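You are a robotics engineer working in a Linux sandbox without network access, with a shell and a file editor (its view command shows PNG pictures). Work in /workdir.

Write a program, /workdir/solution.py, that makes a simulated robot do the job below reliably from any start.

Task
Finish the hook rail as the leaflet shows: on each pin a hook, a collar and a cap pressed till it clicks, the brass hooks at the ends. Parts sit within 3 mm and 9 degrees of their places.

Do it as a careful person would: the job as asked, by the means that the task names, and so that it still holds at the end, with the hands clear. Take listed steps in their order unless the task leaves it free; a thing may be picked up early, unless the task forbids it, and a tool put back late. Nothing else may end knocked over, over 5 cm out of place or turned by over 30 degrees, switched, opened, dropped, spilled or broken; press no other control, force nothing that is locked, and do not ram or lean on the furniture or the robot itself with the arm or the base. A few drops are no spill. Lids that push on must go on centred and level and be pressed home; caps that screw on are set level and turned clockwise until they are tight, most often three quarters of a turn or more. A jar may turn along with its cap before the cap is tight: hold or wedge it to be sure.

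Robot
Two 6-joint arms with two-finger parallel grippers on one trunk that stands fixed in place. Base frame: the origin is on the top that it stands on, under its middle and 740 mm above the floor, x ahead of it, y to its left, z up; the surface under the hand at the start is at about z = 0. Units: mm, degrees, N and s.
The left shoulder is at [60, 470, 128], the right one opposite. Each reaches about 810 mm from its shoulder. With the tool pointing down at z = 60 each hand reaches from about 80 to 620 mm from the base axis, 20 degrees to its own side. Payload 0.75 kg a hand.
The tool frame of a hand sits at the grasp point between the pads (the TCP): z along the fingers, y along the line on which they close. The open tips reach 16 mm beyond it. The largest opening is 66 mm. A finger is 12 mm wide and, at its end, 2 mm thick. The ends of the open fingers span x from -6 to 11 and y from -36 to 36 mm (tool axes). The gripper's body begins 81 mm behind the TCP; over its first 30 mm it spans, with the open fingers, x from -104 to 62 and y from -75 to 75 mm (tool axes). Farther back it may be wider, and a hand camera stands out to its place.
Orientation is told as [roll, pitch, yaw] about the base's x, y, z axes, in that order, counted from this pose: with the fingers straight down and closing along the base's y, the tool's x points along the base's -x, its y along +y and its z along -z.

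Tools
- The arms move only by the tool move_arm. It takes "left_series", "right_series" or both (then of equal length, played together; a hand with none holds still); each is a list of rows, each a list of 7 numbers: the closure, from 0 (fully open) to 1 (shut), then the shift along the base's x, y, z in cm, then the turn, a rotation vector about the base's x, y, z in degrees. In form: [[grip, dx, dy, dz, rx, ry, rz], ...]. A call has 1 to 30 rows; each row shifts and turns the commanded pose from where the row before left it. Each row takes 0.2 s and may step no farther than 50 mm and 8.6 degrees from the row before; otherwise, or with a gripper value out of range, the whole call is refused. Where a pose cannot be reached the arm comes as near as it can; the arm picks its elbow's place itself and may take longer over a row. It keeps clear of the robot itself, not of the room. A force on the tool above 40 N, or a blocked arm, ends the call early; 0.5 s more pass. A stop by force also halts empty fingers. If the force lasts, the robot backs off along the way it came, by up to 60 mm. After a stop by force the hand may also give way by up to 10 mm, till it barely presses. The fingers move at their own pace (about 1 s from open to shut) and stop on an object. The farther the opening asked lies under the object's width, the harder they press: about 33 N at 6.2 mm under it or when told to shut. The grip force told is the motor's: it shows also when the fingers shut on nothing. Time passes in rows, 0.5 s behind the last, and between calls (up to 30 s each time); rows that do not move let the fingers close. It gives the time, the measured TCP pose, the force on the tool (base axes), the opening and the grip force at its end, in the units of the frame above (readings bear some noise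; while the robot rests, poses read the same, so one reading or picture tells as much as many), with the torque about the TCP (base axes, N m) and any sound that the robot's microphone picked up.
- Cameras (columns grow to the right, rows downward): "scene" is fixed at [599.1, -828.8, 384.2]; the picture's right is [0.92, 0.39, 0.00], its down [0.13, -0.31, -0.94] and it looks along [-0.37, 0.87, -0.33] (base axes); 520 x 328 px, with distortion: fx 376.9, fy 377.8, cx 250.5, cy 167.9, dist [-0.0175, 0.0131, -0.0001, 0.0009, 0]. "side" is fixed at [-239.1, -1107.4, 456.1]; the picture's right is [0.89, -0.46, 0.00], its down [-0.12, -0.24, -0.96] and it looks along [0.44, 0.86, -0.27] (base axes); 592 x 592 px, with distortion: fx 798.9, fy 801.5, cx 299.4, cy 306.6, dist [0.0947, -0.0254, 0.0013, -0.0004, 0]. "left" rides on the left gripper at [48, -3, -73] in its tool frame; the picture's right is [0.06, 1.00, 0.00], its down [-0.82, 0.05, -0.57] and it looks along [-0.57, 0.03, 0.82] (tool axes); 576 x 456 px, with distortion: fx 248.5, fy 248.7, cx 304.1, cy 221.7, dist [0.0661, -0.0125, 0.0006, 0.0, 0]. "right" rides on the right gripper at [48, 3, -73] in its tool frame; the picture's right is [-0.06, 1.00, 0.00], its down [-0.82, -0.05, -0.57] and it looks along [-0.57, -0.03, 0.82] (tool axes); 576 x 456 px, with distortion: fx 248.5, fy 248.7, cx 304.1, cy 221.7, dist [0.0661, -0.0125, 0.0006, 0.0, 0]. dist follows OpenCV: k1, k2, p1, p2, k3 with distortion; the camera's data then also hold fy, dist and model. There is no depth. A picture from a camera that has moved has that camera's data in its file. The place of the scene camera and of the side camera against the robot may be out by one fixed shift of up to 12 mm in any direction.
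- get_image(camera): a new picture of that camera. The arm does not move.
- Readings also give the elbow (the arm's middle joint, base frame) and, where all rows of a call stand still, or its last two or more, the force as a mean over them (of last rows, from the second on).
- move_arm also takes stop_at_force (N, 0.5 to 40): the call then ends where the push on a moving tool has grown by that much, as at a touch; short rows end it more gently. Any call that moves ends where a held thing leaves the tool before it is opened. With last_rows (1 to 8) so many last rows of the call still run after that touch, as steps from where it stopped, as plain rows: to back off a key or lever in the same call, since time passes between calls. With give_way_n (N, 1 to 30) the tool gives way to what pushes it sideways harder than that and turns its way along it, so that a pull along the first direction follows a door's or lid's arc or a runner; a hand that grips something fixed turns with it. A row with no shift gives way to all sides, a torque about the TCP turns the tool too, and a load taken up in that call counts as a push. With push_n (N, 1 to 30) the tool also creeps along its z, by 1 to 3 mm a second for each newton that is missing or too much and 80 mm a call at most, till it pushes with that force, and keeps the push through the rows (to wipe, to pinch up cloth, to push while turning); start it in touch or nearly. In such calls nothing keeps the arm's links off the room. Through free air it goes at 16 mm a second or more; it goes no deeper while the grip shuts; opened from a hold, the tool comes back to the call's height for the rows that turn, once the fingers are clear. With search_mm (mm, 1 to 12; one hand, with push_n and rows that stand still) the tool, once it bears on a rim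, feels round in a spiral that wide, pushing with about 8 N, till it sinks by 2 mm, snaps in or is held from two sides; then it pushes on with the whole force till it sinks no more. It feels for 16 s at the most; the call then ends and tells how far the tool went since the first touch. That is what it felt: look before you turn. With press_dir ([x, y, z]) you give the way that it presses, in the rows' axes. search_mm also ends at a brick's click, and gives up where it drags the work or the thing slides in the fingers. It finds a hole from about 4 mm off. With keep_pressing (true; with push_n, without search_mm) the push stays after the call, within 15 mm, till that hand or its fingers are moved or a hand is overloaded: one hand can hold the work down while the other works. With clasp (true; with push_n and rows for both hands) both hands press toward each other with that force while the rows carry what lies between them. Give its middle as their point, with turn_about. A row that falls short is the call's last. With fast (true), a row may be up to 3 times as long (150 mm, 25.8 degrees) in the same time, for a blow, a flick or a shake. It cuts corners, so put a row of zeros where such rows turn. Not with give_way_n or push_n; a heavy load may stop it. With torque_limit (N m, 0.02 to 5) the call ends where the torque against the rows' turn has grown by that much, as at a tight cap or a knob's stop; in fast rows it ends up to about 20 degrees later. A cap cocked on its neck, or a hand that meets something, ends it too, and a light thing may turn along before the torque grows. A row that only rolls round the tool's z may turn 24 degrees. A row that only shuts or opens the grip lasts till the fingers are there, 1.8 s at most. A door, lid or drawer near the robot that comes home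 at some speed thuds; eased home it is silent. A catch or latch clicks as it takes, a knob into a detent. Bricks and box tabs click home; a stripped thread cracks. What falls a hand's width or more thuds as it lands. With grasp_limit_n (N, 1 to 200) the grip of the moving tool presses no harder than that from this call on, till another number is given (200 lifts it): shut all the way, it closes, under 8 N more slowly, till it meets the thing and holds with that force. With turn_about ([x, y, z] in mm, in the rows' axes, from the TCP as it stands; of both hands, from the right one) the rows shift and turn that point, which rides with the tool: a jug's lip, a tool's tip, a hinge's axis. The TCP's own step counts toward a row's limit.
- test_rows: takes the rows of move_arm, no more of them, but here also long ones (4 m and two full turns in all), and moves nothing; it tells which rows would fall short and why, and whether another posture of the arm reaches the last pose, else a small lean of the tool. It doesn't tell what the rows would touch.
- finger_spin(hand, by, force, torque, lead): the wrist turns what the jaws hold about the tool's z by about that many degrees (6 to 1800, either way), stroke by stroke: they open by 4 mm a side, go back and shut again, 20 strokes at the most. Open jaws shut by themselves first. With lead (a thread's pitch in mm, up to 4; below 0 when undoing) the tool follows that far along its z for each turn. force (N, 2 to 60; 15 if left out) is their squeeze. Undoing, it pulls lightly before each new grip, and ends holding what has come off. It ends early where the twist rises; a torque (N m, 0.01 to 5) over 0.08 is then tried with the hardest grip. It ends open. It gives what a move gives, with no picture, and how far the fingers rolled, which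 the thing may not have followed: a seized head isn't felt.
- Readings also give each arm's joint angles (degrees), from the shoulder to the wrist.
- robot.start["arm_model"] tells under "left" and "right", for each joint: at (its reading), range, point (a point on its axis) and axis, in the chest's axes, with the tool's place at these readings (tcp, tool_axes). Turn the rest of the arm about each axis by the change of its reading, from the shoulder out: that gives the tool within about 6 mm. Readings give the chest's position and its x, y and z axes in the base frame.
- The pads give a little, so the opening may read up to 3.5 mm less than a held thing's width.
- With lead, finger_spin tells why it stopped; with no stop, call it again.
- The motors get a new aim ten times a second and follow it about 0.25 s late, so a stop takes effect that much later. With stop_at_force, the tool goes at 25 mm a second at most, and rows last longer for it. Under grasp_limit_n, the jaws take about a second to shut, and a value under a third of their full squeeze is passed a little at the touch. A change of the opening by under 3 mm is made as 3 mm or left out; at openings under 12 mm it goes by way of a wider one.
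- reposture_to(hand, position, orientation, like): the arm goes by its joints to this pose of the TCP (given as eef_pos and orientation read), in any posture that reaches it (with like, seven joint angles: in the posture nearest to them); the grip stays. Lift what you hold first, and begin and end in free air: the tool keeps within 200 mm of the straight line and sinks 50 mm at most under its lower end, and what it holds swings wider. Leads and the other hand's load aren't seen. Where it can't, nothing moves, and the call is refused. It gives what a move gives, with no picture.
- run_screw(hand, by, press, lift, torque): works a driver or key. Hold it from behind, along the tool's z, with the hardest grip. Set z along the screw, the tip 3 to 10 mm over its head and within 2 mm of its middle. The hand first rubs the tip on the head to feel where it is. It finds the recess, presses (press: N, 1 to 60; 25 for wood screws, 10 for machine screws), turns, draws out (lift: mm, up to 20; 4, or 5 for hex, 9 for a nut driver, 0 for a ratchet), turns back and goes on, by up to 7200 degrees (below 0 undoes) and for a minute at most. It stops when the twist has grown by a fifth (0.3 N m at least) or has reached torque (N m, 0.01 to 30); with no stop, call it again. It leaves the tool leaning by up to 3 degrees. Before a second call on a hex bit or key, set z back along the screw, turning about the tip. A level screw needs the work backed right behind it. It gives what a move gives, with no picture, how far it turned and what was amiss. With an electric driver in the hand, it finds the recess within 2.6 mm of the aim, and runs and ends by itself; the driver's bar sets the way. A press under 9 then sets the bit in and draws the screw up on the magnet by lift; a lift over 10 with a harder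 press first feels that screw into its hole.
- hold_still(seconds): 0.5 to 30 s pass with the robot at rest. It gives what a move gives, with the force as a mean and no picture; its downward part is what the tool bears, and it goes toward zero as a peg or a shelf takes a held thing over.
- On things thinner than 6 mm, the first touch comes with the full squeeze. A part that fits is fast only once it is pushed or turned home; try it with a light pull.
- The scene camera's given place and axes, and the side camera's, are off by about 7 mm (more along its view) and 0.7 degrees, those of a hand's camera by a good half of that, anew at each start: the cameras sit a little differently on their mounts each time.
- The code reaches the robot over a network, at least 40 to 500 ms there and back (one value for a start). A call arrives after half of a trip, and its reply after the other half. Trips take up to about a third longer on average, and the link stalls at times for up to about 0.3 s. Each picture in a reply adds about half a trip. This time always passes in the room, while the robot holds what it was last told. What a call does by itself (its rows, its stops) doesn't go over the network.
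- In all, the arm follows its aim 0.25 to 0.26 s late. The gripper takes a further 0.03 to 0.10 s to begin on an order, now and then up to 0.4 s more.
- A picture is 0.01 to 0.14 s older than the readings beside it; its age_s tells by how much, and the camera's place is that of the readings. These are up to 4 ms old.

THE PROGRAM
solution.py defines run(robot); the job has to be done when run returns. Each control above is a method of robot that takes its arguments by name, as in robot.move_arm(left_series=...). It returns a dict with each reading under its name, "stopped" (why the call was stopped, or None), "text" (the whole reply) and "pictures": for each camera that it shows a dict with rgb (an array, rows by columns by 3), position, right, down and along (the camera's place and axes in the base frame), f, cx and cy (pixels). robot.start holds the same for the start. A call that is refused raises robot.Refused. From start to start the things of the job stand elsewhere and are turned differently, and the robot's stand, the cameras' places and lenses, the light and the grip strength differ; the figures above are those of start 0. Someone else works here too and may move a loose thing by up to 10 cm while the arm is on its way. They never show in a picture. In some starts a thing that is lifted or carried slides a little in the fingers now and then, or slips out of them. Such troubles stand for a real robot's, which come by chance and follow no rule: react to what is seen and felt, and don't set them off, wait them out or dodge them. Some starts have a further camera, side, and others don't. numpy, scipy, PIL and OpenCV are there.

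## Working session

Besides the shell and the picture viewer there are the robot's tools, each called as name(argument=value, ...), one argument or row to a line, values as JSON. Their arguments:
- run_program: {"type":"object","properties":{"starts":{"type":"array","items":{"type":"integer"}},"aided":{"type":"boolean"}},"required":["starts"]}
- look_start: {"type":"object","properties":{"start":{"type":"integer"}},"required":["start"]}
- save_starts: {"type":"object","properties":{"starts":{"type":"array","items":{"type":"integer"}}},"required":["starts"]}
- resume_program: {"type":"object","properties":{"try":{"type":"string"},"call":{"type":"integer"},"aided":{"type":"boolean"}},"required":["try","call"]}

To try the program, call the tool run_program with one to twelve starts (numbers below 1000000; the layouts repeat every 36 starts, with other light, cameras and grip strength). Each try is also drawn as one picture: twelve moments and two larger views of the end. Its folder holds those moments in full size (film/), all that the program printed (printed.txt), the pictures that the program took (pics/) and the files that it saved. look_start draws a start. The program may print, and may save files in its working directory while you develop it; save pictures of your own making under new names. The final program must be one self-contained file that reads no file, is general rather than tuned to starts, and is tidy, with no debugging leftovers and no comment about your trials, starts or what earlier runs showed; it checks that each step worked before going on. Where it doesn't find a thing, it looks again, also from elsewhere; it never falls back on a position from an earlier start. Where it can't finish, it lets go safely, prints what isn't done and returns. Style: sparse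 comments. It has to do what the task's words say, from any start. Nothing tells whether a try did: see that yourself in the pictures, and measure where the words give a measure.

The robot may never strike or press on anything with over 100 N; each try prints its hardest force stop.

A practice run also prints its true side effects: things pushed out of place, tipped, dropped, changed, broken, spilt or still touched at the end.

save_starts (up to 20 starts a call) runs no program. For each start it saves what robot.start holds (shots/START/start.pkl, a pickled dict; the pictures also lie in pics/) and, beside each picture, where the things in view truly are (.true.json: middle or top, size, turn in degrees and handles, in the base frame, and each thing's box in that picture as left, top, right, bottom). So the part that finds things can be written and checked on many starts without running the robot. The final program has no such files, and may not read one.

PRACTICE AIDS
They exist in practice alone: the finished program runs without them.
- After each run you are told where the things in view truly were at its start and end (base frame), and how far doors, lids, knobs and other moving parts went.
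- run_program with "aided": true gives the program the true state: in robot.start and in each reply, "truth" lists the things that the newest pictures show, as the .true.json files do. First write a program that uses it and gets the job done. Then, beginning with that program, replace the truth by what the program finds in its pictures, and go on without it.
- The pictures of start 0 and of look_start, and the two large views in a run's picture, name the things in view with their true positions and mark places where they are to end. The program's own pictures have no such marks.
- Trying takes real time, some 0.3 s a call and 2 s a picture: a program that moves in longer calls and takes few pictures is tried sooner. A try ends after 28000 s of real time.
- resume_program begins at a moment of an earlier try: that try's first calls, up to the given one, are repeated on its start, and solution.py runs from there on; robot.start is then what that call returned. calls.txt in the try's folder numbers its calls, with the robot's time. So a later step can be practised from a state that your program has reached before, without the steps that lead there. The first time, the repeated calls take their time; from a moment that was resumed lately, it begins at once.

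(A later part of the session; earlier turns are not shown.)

View /tmp/a.png

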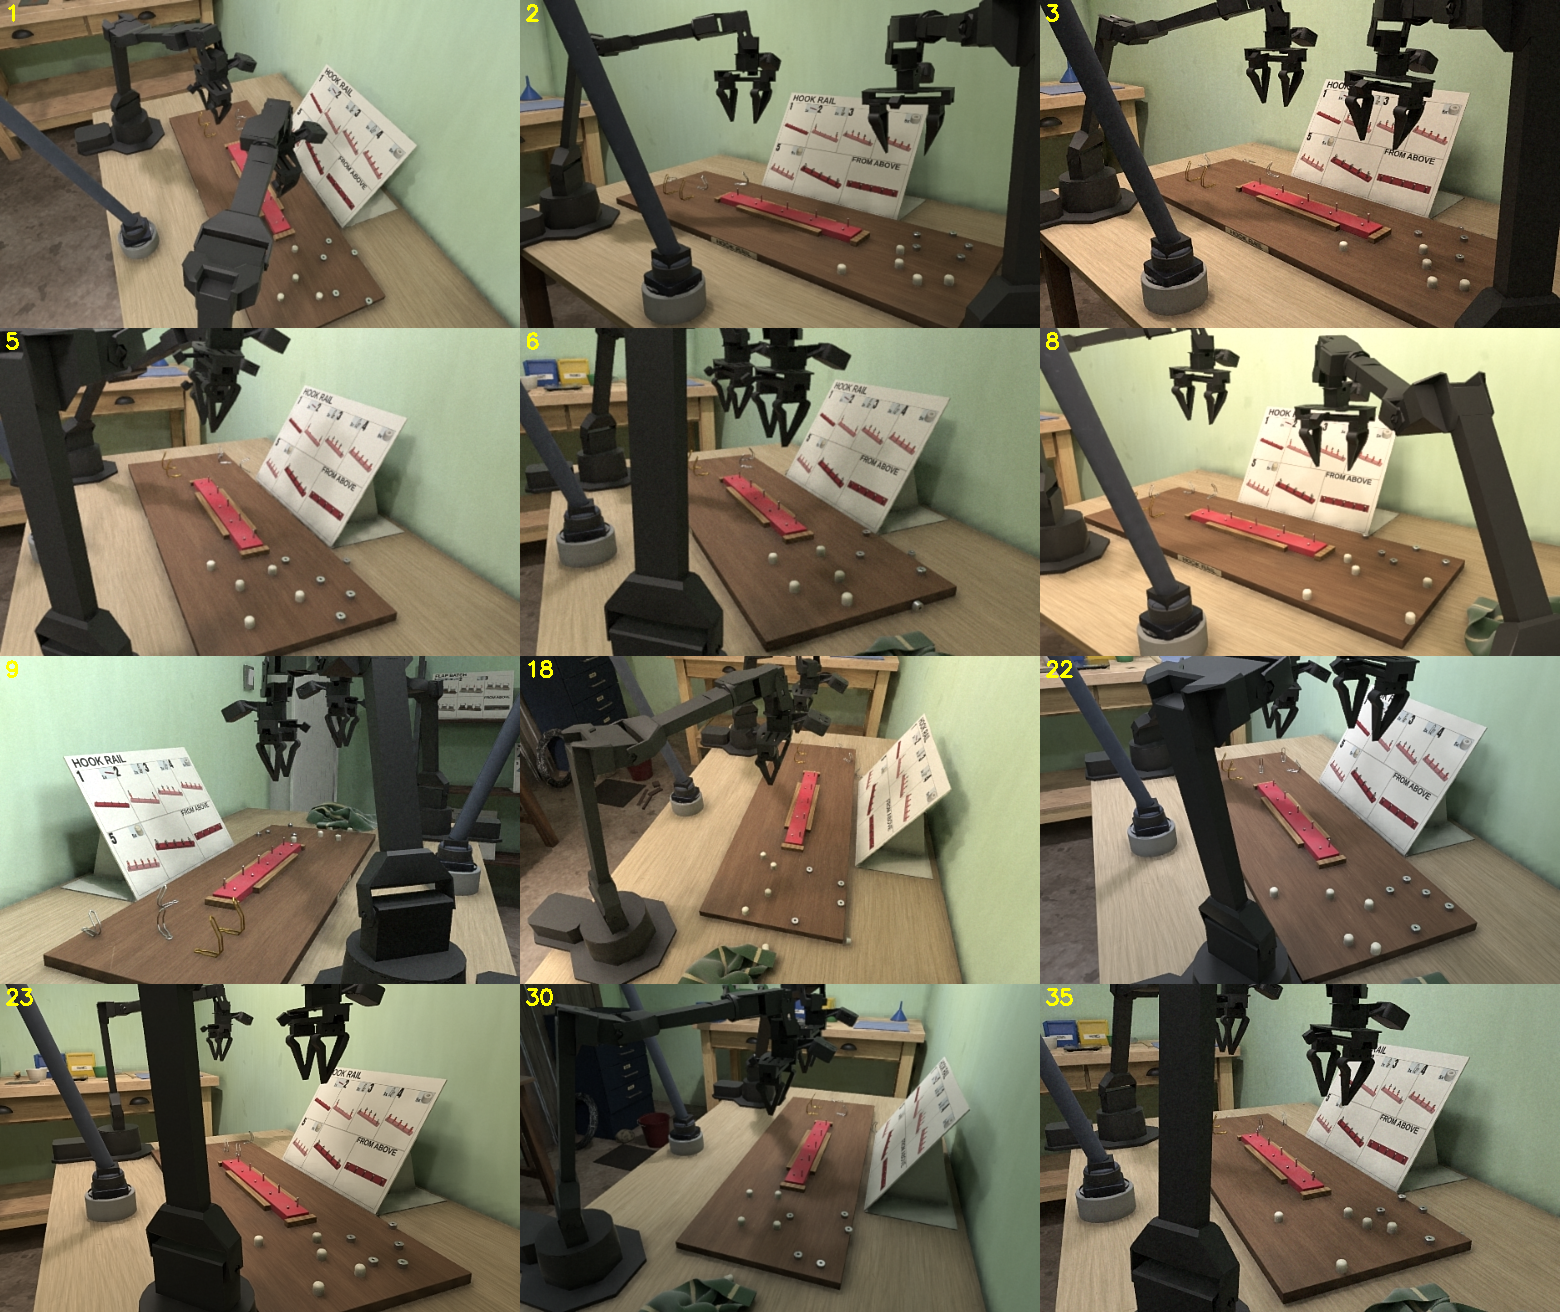

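View /tmp/b.png

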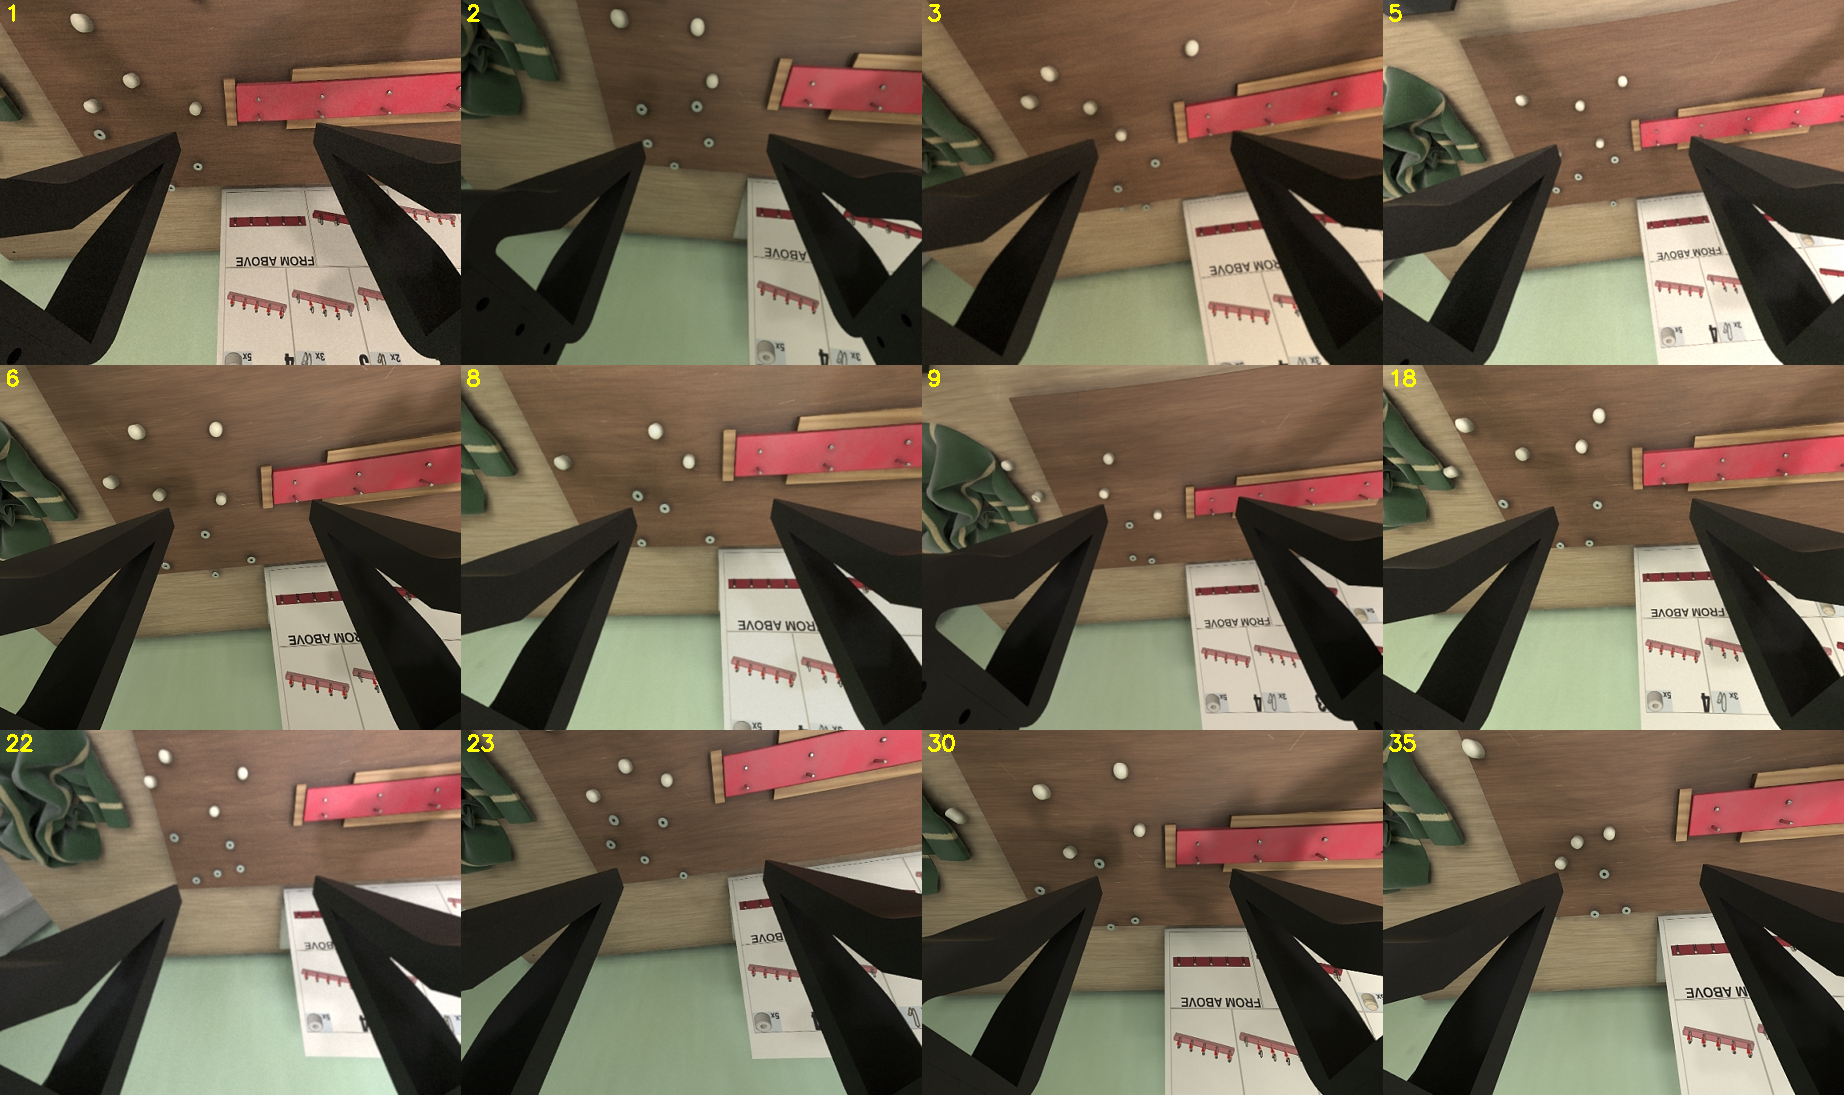

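```bash
cd /workdir; cat > solution.py <<'E'
import numpy as np, pickle, time
from scipy.spatial.transform import Rotation as Rot
R0=np.diag([-1.,1,-1])
def pose(r,h):
    return np.array(r[h+'_eef_pos']), Rot.from_euler('xyz',r[h+'_orientation'],degrees=True).as_matrix()@R0
def run(robot):
    log=[]
    st={'r':robot.start}
    cmd={h:list(pose(robot.start,h)) for h in ('left','right')}
    def rec(tag,r):
        log.append((tag,r))
    def go(h,p,rpy,g=0,extra=2):
        R=Rot.from_euler('xyz',rpy,degrees=True).as_matrix()@R0
        dp=np.array(p)-cmd[h][0]; dr=Rot.from_matrix(R@cmd[h][1].T).as_rotvec(degrees=True)
        n=int(max(1,np.ceil(np.linalg.norm(dp)/30),np.ceil(np.linalg.norm(dr)/8)))
        rows=[[g,*(dp/n/10),*(dr/n)]]*n+[[g,0,0,0,0,0,0]]*extra
        t=time.time()
        r=robot.move_arm(**{h+'_series':[list(map(float,x)) for x in rows]})
        cmd[h]=[np.array(p,float),R]
        print(h,p,rpy,'->',r[h+'_eef_pos'],r[h+'_orientation'],r[h+'_contact_force'],r['stopped'],r['time_s'],list(r['pictures']),round(time.time()-t,1))
        st['r']=r
        return r
    def pic(h):
        t=time.time()
        r=robot.get_image(camera=h); rec(h,r); print('pic',round(time.time()-t,1), list(r.keys())); return r
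    r=go('left',[309,290,150],[0,0,0]); print(r['text']); r=pic('left'); print(r['text'])
    go('left',[309,290,100],[0,0,0]); pic('left')
    go('left',[315,325,70],[0,0,0]); pic('left')
    go('left',[315,325,150],[0,0,0])
    go('left',[309,250,150],[0,0,90]); pic('left')
    go('left',[309,240,60],[0,0,90]); pic('left')
    go('left',[309,240,150],[0,0,90])
    go('left',[424,284,150],[0,0,0]); pic('left')
    go('left',[424,284,80],[0,0,0]); pic('left')
    go('left',[424,284,150],[0,0,0])
    go('left',[385,345,80],[0,0,0]); pic('left')
    go('left',[385,345,150],[0,0,0])
    go('left',[375,170,150],[0,0,0]); pic('left')
    go('left',[375,170,80],[0,0,0]); pic('left')
    go('left',[375,130,80],[0,0,0]); pic('left')
    go('left',[375,130,200],[0,0,0])
    go('left',[480,60,200],[0,-20,0]); pic('left')
    go('left',[350,250,200],[0,0,0])
    go('right',[390,-244,150],[0,0,0]); pic('right')
    go('right',[390,-244,55],[0,0,0]); pic('right')
    go('right',[390,-244,100],[0,0,0])
    go('right',[331,-280,60],[0,0,0]); pic('right')
    go('right',[331,-280,200],[0,0,0])
    go('right',[480,-70,150],[0,-20,0]); pic('right')
    go('right',[350,-250,200],[0,0,0],g=1,extra=8); pic('right')
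    pickle.dump(log,open('log.pkl','wb'))
E
```

```text
(no output)
```

run_program(
  starts=[0],
  aided=true,
)

```text
start 0: the program ran to its end; ended at 53 s after 42 calls; force stops 0; side effects: none; picture: runs/003_start0/film.png
truly, at the start (base frame, mm): tall brass hook middle [309.0, 360.0, 47.0], turned -90.0 degrees; metal collar middle [509.0, -216.0, 23.0], turned 174.0 degrees; short steel hook middle [421.0, 445.0, 38.0], turned -147.0 degrees; metal collar middle [509.0, -302.0, 23.0], turned -18.0 degrees; short steel hook middle [385.0, 345.0, 38.0], turned 57.0 degrees; metal collar middle [429.0, -406.0, 23.0], turned -114.0 degrees; short steel hook middle [424.0, 284.0, 38.0], turned 150.0 degrees; metal collar middle [390.0, -244.0, 23.0], turned -166.0 degrees; tall brass hook middle [309.0, 290.0, 47.0], turned -90.0 degrees; metal collar middle [410.0, -340.0, 23.0], turned -90.0 degrees; cream dome cap middle [308.0, -174.0, 26.0], turned 98.0 degrees; cream dome cap middle [331.0, -280.0, 26.0], turned -81.0 degrees; cream dome cap middle [361.0, -398.0, 26.0], turned -16.0 degrees; cream dome cap middle [275.0, -259.0, 26.0], turned 14.0 degrees; cream dome cap middle [290.0, -397.0, 26.0], turned 171.0 degrees; pinned red rail middle [365.0, 10.0, 36.0], turned -90.0 degrees
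truly, at the end (base frame, mm): tall brass hook middle [309.0, 394.0, 24.0], turned 60.0 degrees; metal collar middle [509.0, -216.0, 23.0], turned 174.0 degrees; short steel hook middle [421.0, 445.0, 38.0], turned -147.0 degrees; metal collar middle [509.0, -302.0, 23.0], turned -18.0 degrees; short steel hook middle [385.0, 345.0, 38.0], turned 57.0 degrees; metal collar middle [429.0, -406.0, 23.0], turned -114.0 degrees; short steel hook middle [424.0, 284.0, 38.0], turned 150.0 degrees; metal collar middle [390.0, -244.0, 23.0], turned -166.0 degrees; tall brass hook middle [310.0, 290.0, 47.0], turned -89.0 degrees; metal collar middle [410.0, -340.0, 23.0], turned -90.0 degrees; cream dome cap middle [308.0, -174.0, 26.0], turned 98.0 degrees; cream dome cap middle [331.0, -280.0, 26.0], turned -81.0 degrees; cream dome cap middle [361.0, -398.0, 26.0], turned -16.0 degrees; cream dome cap middle [275.0, -259.0, 26.0], turned 14.0 degrees; cream dome cap middle [290.0, -397.0, 26.0], turned 171.0 degrees; pinned red rail middle [365.0, 10.0, 36.0], turned -90.0 degrees
'pictures']
left [424, 284, 80] [0, 0, 0] -> [422.9, 285.4, 89.9] [-0.9, -0.8, -0.1] [2.1, -1.9, 3.7] None 19.5 [] 1.3
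pic 1.6 ['stopped', 'text', 'taken', 'truth', 'pictures']
left [424, 284, 150] [0, 0, 0] -> [421.0, 286.9, 141.7] [0.1, 1.5, -0.2] [-2.0, 0.1, -5.9] None 21.2 [] 1.3
left [385, 345, 80] [0, 0, 0] -> [382.2, 346.2, 80.9] [-0.4, 0.7, -0.2] [9.8, -4.3, 0.4] None 23.0 [] 1.4
pic 2.2 ['stopped', 'text', 'taken', 'truth', 'pictures']
left [385, 345, 150] [0, 0, 0] -> [380.5, 347.4, 145.5] [-0.3, 1.3, -0.2] [-0.7, -0.6, -5.1] None 24.7 [] 1.4
left [375, 170, 150] [0, 0, 0] -> [371.9, 173.6, 154.3] [-0.6, -0.2, -0.1] [-8.1, 8.1, -4.2] None 26.9 [] 2.0
pic 1.6 ['stopped', 'text', 'taken', 'truth', 'pictures']
left [375, 170, 80] [0, 0, 0] -> [373.7, 171.8, 89.4] [-1.0, -0.7, 0.0] [1.8, -1.9, 3.5] None 28.6 [] 1.4
pic 2.3 ['stopped', 'text', 'taken', 'truth', 'pictures']
left [375, 130, 80] [0, 0, 0] -> [371.8, 134.8, 84.3] [-0.5, -0.2, -0.1] [-8.7, 8.8, -2.5] None 30.1 [] 1.2
pic 1.7 ['stopped', 'text', 'taken', 'truth', 'pictures']
left [375, 130, 200] [0, 0, 0] -> [374.3, 131.6, 186.3] [1.0, 1.2, -0.1] [-0.2, 1.0, -5.0] None 32.0 [] 1.6
left [480, 60, 200] [0, -20, 0] -> [478.6, 63.0, 200.0] [-0.3, -19.9, 0.1] [-14.1, 15.6, -9.1] None 34.0 [] 1.8
pic 2.4 ['stopped', 'text', 'taken', 'truth', 'pictures']
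left [350, 250, 200] [0, 0, 0] -> [352.2, 249.1, 199.7] [-0.2, 0.3, -0.2] [8.2, -7.4, 1.8] None 36.7 [] 2.3
right [390, -244, 150] [0, 0, 0] -> [388.4, -244.6, 155.5] [0.3, -0.2, 0.2] [1.0, 0.1, 3.8] None 38.9 [] 1.8
pic 1.5 ['stopped', 'text', 'taken', 'truth', 'pictures']
right [390, -244, 55] [0, 0, 0] -> [388.3, -245.0, 60.5] [0.3, -0.2, 0.1] [2.3, 1.1, 3.5] None 40.8 [] 1.6
pic 2.3 ['stopped', 'text', 'taken', 'truth', 'pictures']
right [390, -244, 100] [0, 0, 0] -> [385.8, -246.6, 86.7] [-0.9, 1.6, 0.1] [0.0, 0.2, -6.5] None 42.3 [] 1.2
right [331, -280, 60] [0, 0, 0] -> [328.8, -283.2, 54.7] [-0.6, 1.1, 0.2] [7.9, 4.8, -1.0] None 43.9 [] 1.6
pic 1.7 ['stopped', 'text', 'taken', 'truth', 'pictures']
right [331, -280, 200] [0, 0, 0] -> [330.3, -281.6, 191.8] [-0.7, 1.3, 0.2] [3.4, 1.3, -4.4] None 46.0 [] 1.9
right [480, -70, 150] [0, -20, 0] -> [477.9, -74.0, 146.6] [0.2, -20.0, 0.2] [-10.6, -12.9, -4.6] None 48.8 [] 3.3
pic 1.3 ['stopped', 'text', 'taken', 'truth', 'pictures']
right [350, -250, 200] [0, 0, 0] -> [352.6, -249.5, 192.6] [-0.1, 0.7, 0.1] [8.4, 6.7, 0.6] None 52.7 [] 3.7
pic 1.9 ['stopped', 'text', 'taken', 'truth', 'pictures']
```

```bash
cd /workdir; ls
```

```text
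pics
runs
shots
solution.py
start0
```

```bash
cd /workdir; ls runs/003_start0 runs/003_start0/*/; head -50 runs/003_start0/printed.txt; head -20 runs/003_start0/calls.txt
```

```text
runs/003_start0:
calls.txt
film
film.png
log.pkl
pics
printed.txt
solution.py

runs/003_start0/film/:
00_0s.png
01_6s.png
02_11s.png
03_18s.png
04_23s.png
05_29s.png
06_29s.png
07_34s.png
08_41s.png
09_46s.png
10_53s.png
11_53s.png

runs/003_start0/pics/:
000_left.json
000_left.png
000_right.json
000_right.png
000_scene.json
000_scene.png
000_side.json
000_side.png
002_left.json
002_left.png
004_left.json
004_left.png
007_left.json
007_left.png
011_left.json
011_left.png
013_left.json
013_left.png
017_left.json
017_left.png
019_left.json
019_left.png
023_left.json
023_left.png
026_left.json
026_left.png
029_left.json
029_left.png
031_left.json
031_left.png
035_left.json
035_left.png
038_right.json
038_right.png
041_right.json
041_right.png
044_right.json
044_right.png
048_right.json
048_right.png
051_right.json
051_right.png
left [309, 290, 150] [0, 0, 0] -> [308.3, 289.4, 153.0] [0.1, 0.5, 0.2] [8.1, -6.0, 2.4] None 2.6 [] 2.5
time_s: 2.6
left_eef_pos: [308.3, 289.4, 153.0]
left_orientation: [0.1, 0.5, 0.2]
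left_contact_force: [8.1, -6.0, 2.4]
left_mean force: [7.1, -5.4, 2.08]
left_wrist_torque: [0.15, 0.2, 0.03]
left_finger_gap: 66.0
left_grip_force: 0.1
left_joint angles: [35.9, -7.5, 0.0, 113.1, 0.3, 74.9, 35.9]
left_elbow: [76.0, 458.0, 433.0]
right_eef_pos: [294.5, -197.3, 268.3]
right_orientation: [-0.3, 0.4, 0.1]
right_contact_force: [1.6, 0.9, 1.7]
right_mean force: [0.97, 1.03, 1.49]
right_wrist_torque: [-0.09, 0.06, 0.01]
right_finger_gap: 66.0
right_grip_force: 0.1
right_joint angles: [49.3, 0.9, 0.0, 81.3, 0.1, 98.3, 49.1]
right_elbow: [102.0, -420.9, 427.0]
left joints allow a turn about the tool's z of: [210.0, -140.0]
chest position: [0.0, 0.2, 128.1]
chest axes: [[1.0, 0.0, 0.0], [0.0, 1.0, 0.0], [0.0, 0.0, 1.0]]
pic 1.7 ['stopped', 'text', 'taken', 'truth', 'pictures']
taken
left [309, 290, 100] [0, 0, 0] -> [307.4, 290.1, 111.5] [-0.8, -0.7, 0.2] [0.7, -0.7, 4.1] None 4.2 [] 1.5
pic 1.6 ['stopped', 'text', 'taken', 'truth', 'pictures']
left [315, 325, 70] [0, 0, 0] -> [313.1, 324.8, 81.2] [-0.8, -0.8, 0.1] [1.8, -2.1, 4.5] None 5.7 [] 2.9
pic 2.4 ['stopped', 'text', 'taken', 'truth', 'pictures']
left [315, 325, 150] [0, 0, 0] -> [311.0, 327.5, 149.0] [0.2, 1.1, 0.1] [-0.6, 0.2, -6.0] None 7.4 [] 5.7
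left [309, 250, 150] [0, 0, 90] -> [305.7, 253.8, 156.6] [-0.4, -1.4, 89.8] [-6.0, 6.8, -4.3] None 10.8 [] 2.9
pic 1.9 ['stopped', 'text', 'taken', 'truth', 'pictures']
left [309, 240, 60] [0, 0, 90] -> [308.3, 241.6, 70.3] [-0.9, -1.0, 89.9] [2.7, -1.3, 4.3] None 12.7 [] 1.3
pic 1.6 ['stopped', 'text', 'taken', 'truth', 'pictures']
left [309, 240, 150] [0, 0, 90] -> [306.3, 243.4, 146.3] [0.4, -2.4, 90.2] [-1.0, 0.2, -5.3] None 14.4 [] 1.5
left [424, 284, 150] [0, 0, 0] -> [420.3, 286.3, 154.2] [-0.6, -0.1, -0.1] [-8.0, 3.4, -3.2] None 17.8 [] 3.0
pic 2.2 ['stopped', 'text', 'taken', 'truth', 'pictures']
left [424, 284, 80] [0, 0, 0] -> [422.9, 285.4, 89.9] [-0.9, -0.8, -0.1] [2.1, -1.9, 3.7] None 19.5 [] 1.3
pic 1.6 ['stopped', 'text', 'taken', 'truth', 'pictures']
left [424, 284, 150] [0, 0, 0] -> [421.0, 286.9, 141.7] [0.1, 1.5, -0.2] [-2.0, 0.1, -5.9] None 21.2 [] 1.3
left [385, 345, 80] [0, 0, 0] -> [382.2, 346.2, 80.9] [-0.4, 0.7, -0.2] [9.8, -4.3, 0.4] None 23.0 [] 1.4
pic 2.2 ['stopped', 'text', 'taken', 'truth', 'pictures']
left [385, 345, 150] [0, 0, 0] -> [380.5, 347.4, 145.5] [-0.3, 1.3, -0.2] [-0.7, -0.6, -5.1] None 24.7 [] 1.4
left [375, 170, 150] [0, 0, 0] -> [371.9, 173.6, 154.3] [-0.6, -0.2, -0.1] [-8.1, 8.1, -4.2] None 26.9 [] 2.0
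pic 1.6 ['stopped', 'text', 'taken', 'truth', 'pictures']
left [375, 170, 80] [0, 0, 0] -> [373.7, 171.8, 89.4] [-1.0, -0.7, 0.0] [1.8, -1.9, 3.5] None 28.6 [] 1.4
pic 2.3 ['stopped', 'text', 'taken', 'truth', 'pictures']
left [375, 130, 80] [0, 0, 0] -> [371.8, 134.8, 84.3] [-0.5, -0.2, -0.1] [-8.7, 8.8, -2.5] None 30.1 [] 1.2
pic 1.7 ['stopped', 'text', 'taken', 'truth', 'pictures']
left [375, 130, 200] [0, 0, 0] -> [374.3, 131.6, 186.3] [1.0, 1.2, -0.1] [-0.2, 1.0, -5.0] None 32.0 [] 1.6
1 2.6 s move_arm
2 2.7 s get_image
3 4.2 s move_arm
4 4.2 s get_image
5 5.7 s move_arm
6 5.7 s get_image
7 7.4 s move_arm
8 10.8 s move_arm
9 10.8 s get_image
10 12.7 s move_arm
11 12.7 s get_image
12 14.4 s move_arm
13 17.8 s move_arm
14 17.8 s get_image
15 19.5 s move_arm
16 19.5 s get_image
17 21.2 s move_arm
18 23.0 s move_arm
19 23.0 s get_image
20 24.7 s move_arm
```

View /workdir/runs/003_start0/film.png

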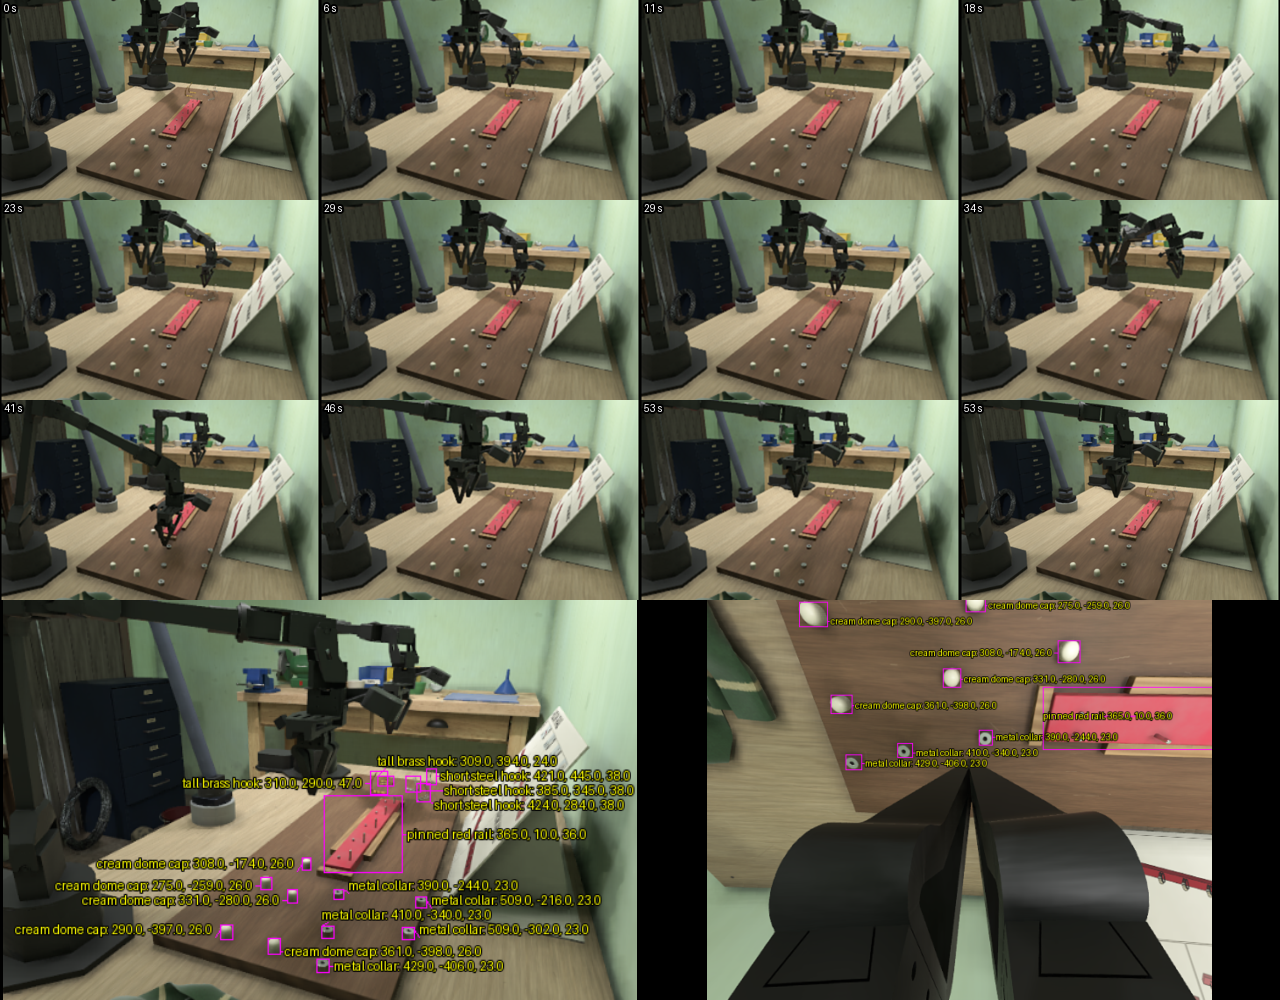

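```bash
cd /workdir; mkdir -p tools; cat > tools/mont.py <<'E'
import cv2, numpy as np, sys
def mont(ims,cols,labels=None,s=1,crop=None):
    out=[]
    for k,im in enumerate(ims):
        if isinstance(im,str):
            lab=im.split('/')[-1][:-4]; im=cv2.imread(im)
        else: lab=str(k)
        if labels: lab=str(labels[k])
        if crop: im=im[crop[1]:crop[3],crop[0]:crop[2]]
        if s!=1: im=cv2.resize(im,None,fx=s,fy=s,interpolation=cv2.INTER_CUBIC if s>1 else cv2.INTER_AREA)
        im=im.copy()
        cv2.putText(im,lab,(3,14),0,0.5,(0,255,255),1)
        out.append(im)
    h=max(i.shape[0] for i in out); w=max(i.shape[1] for i in out)
    out=[cv2.copyMakeBorder(i,0,h-i.shape[0],0,w-i.shape[1],0) for i in out]
    while len(out)%cols: out.append(np.zeros_like(out[0]))
    return np.vstack([np.hstack(out[k:k+cols]) for k in range(0,len(out),cols)])
E
python3 - <<'E'
import sys; sys.path.insert(0,'tools')
from mont import *
import glob
f=sorted(glob.glob('runs/003_start0/pics/0*_left.png'))[1:]
cv2.imwrite('/tmp/a.png',mont(f,3))
E
```

```text
(no output)
```

View /tmp/a.png

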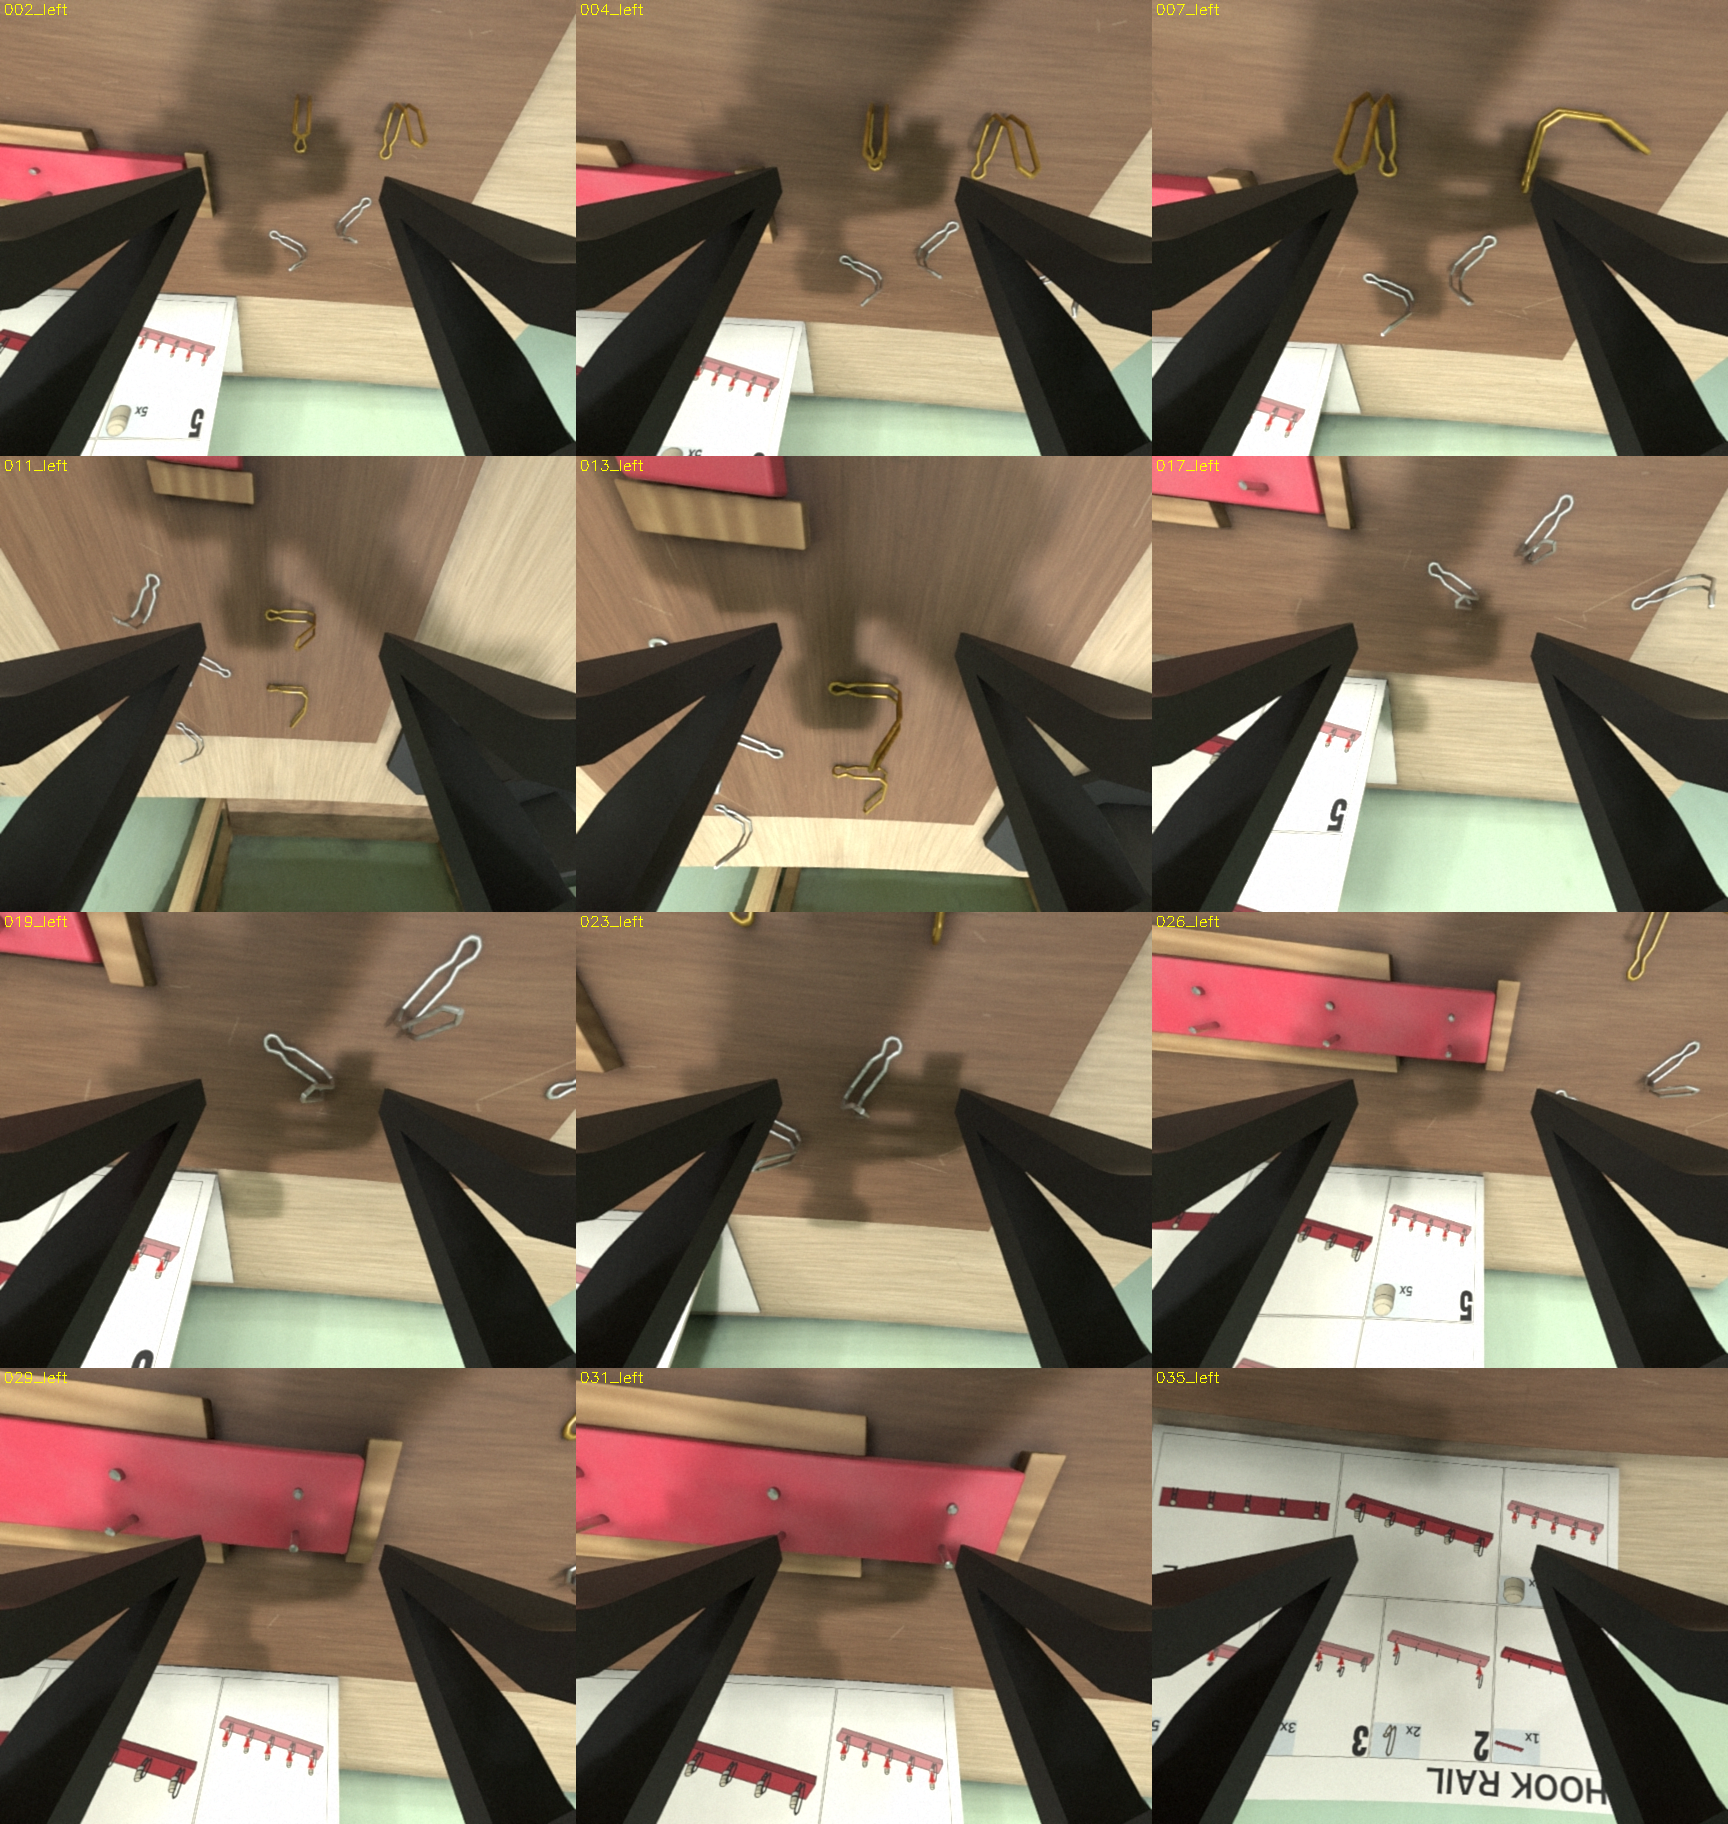

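```bash
cd /workdir; python3 - <<'E'
import sys; sys.path.insert(0,'tools')
from mont import *
P='runs/003_start0/pics/'
def c(n,x,y,w=120): 
    im=cv2.imread(P+n+'.png'); im=cv2.copyMakeBorder(im,100,100,100,100,0)
    return cv2.resize(im[y+100-w//2:y+100+w//2,x+100-w//2:x+100+w//2],(400,400),interpolation=cv2.INTER_CUBIC)
ims=[c('007_left',215,135),c('007_left',435,140,150),c('013_left',295,270),c('019_left',440,80),c('019_left',300,155),c('017_left',520,140),c('029_left',120,135),c('035_left',270,160,180),c('035_left',90,135,180),c('035_left',300,290,200),c('041_right',290,150),c('044_right',290,150)]
cv2.imwrite('/tmp/a.png',mont(ims,4))
E
```

```text
(no output)
```

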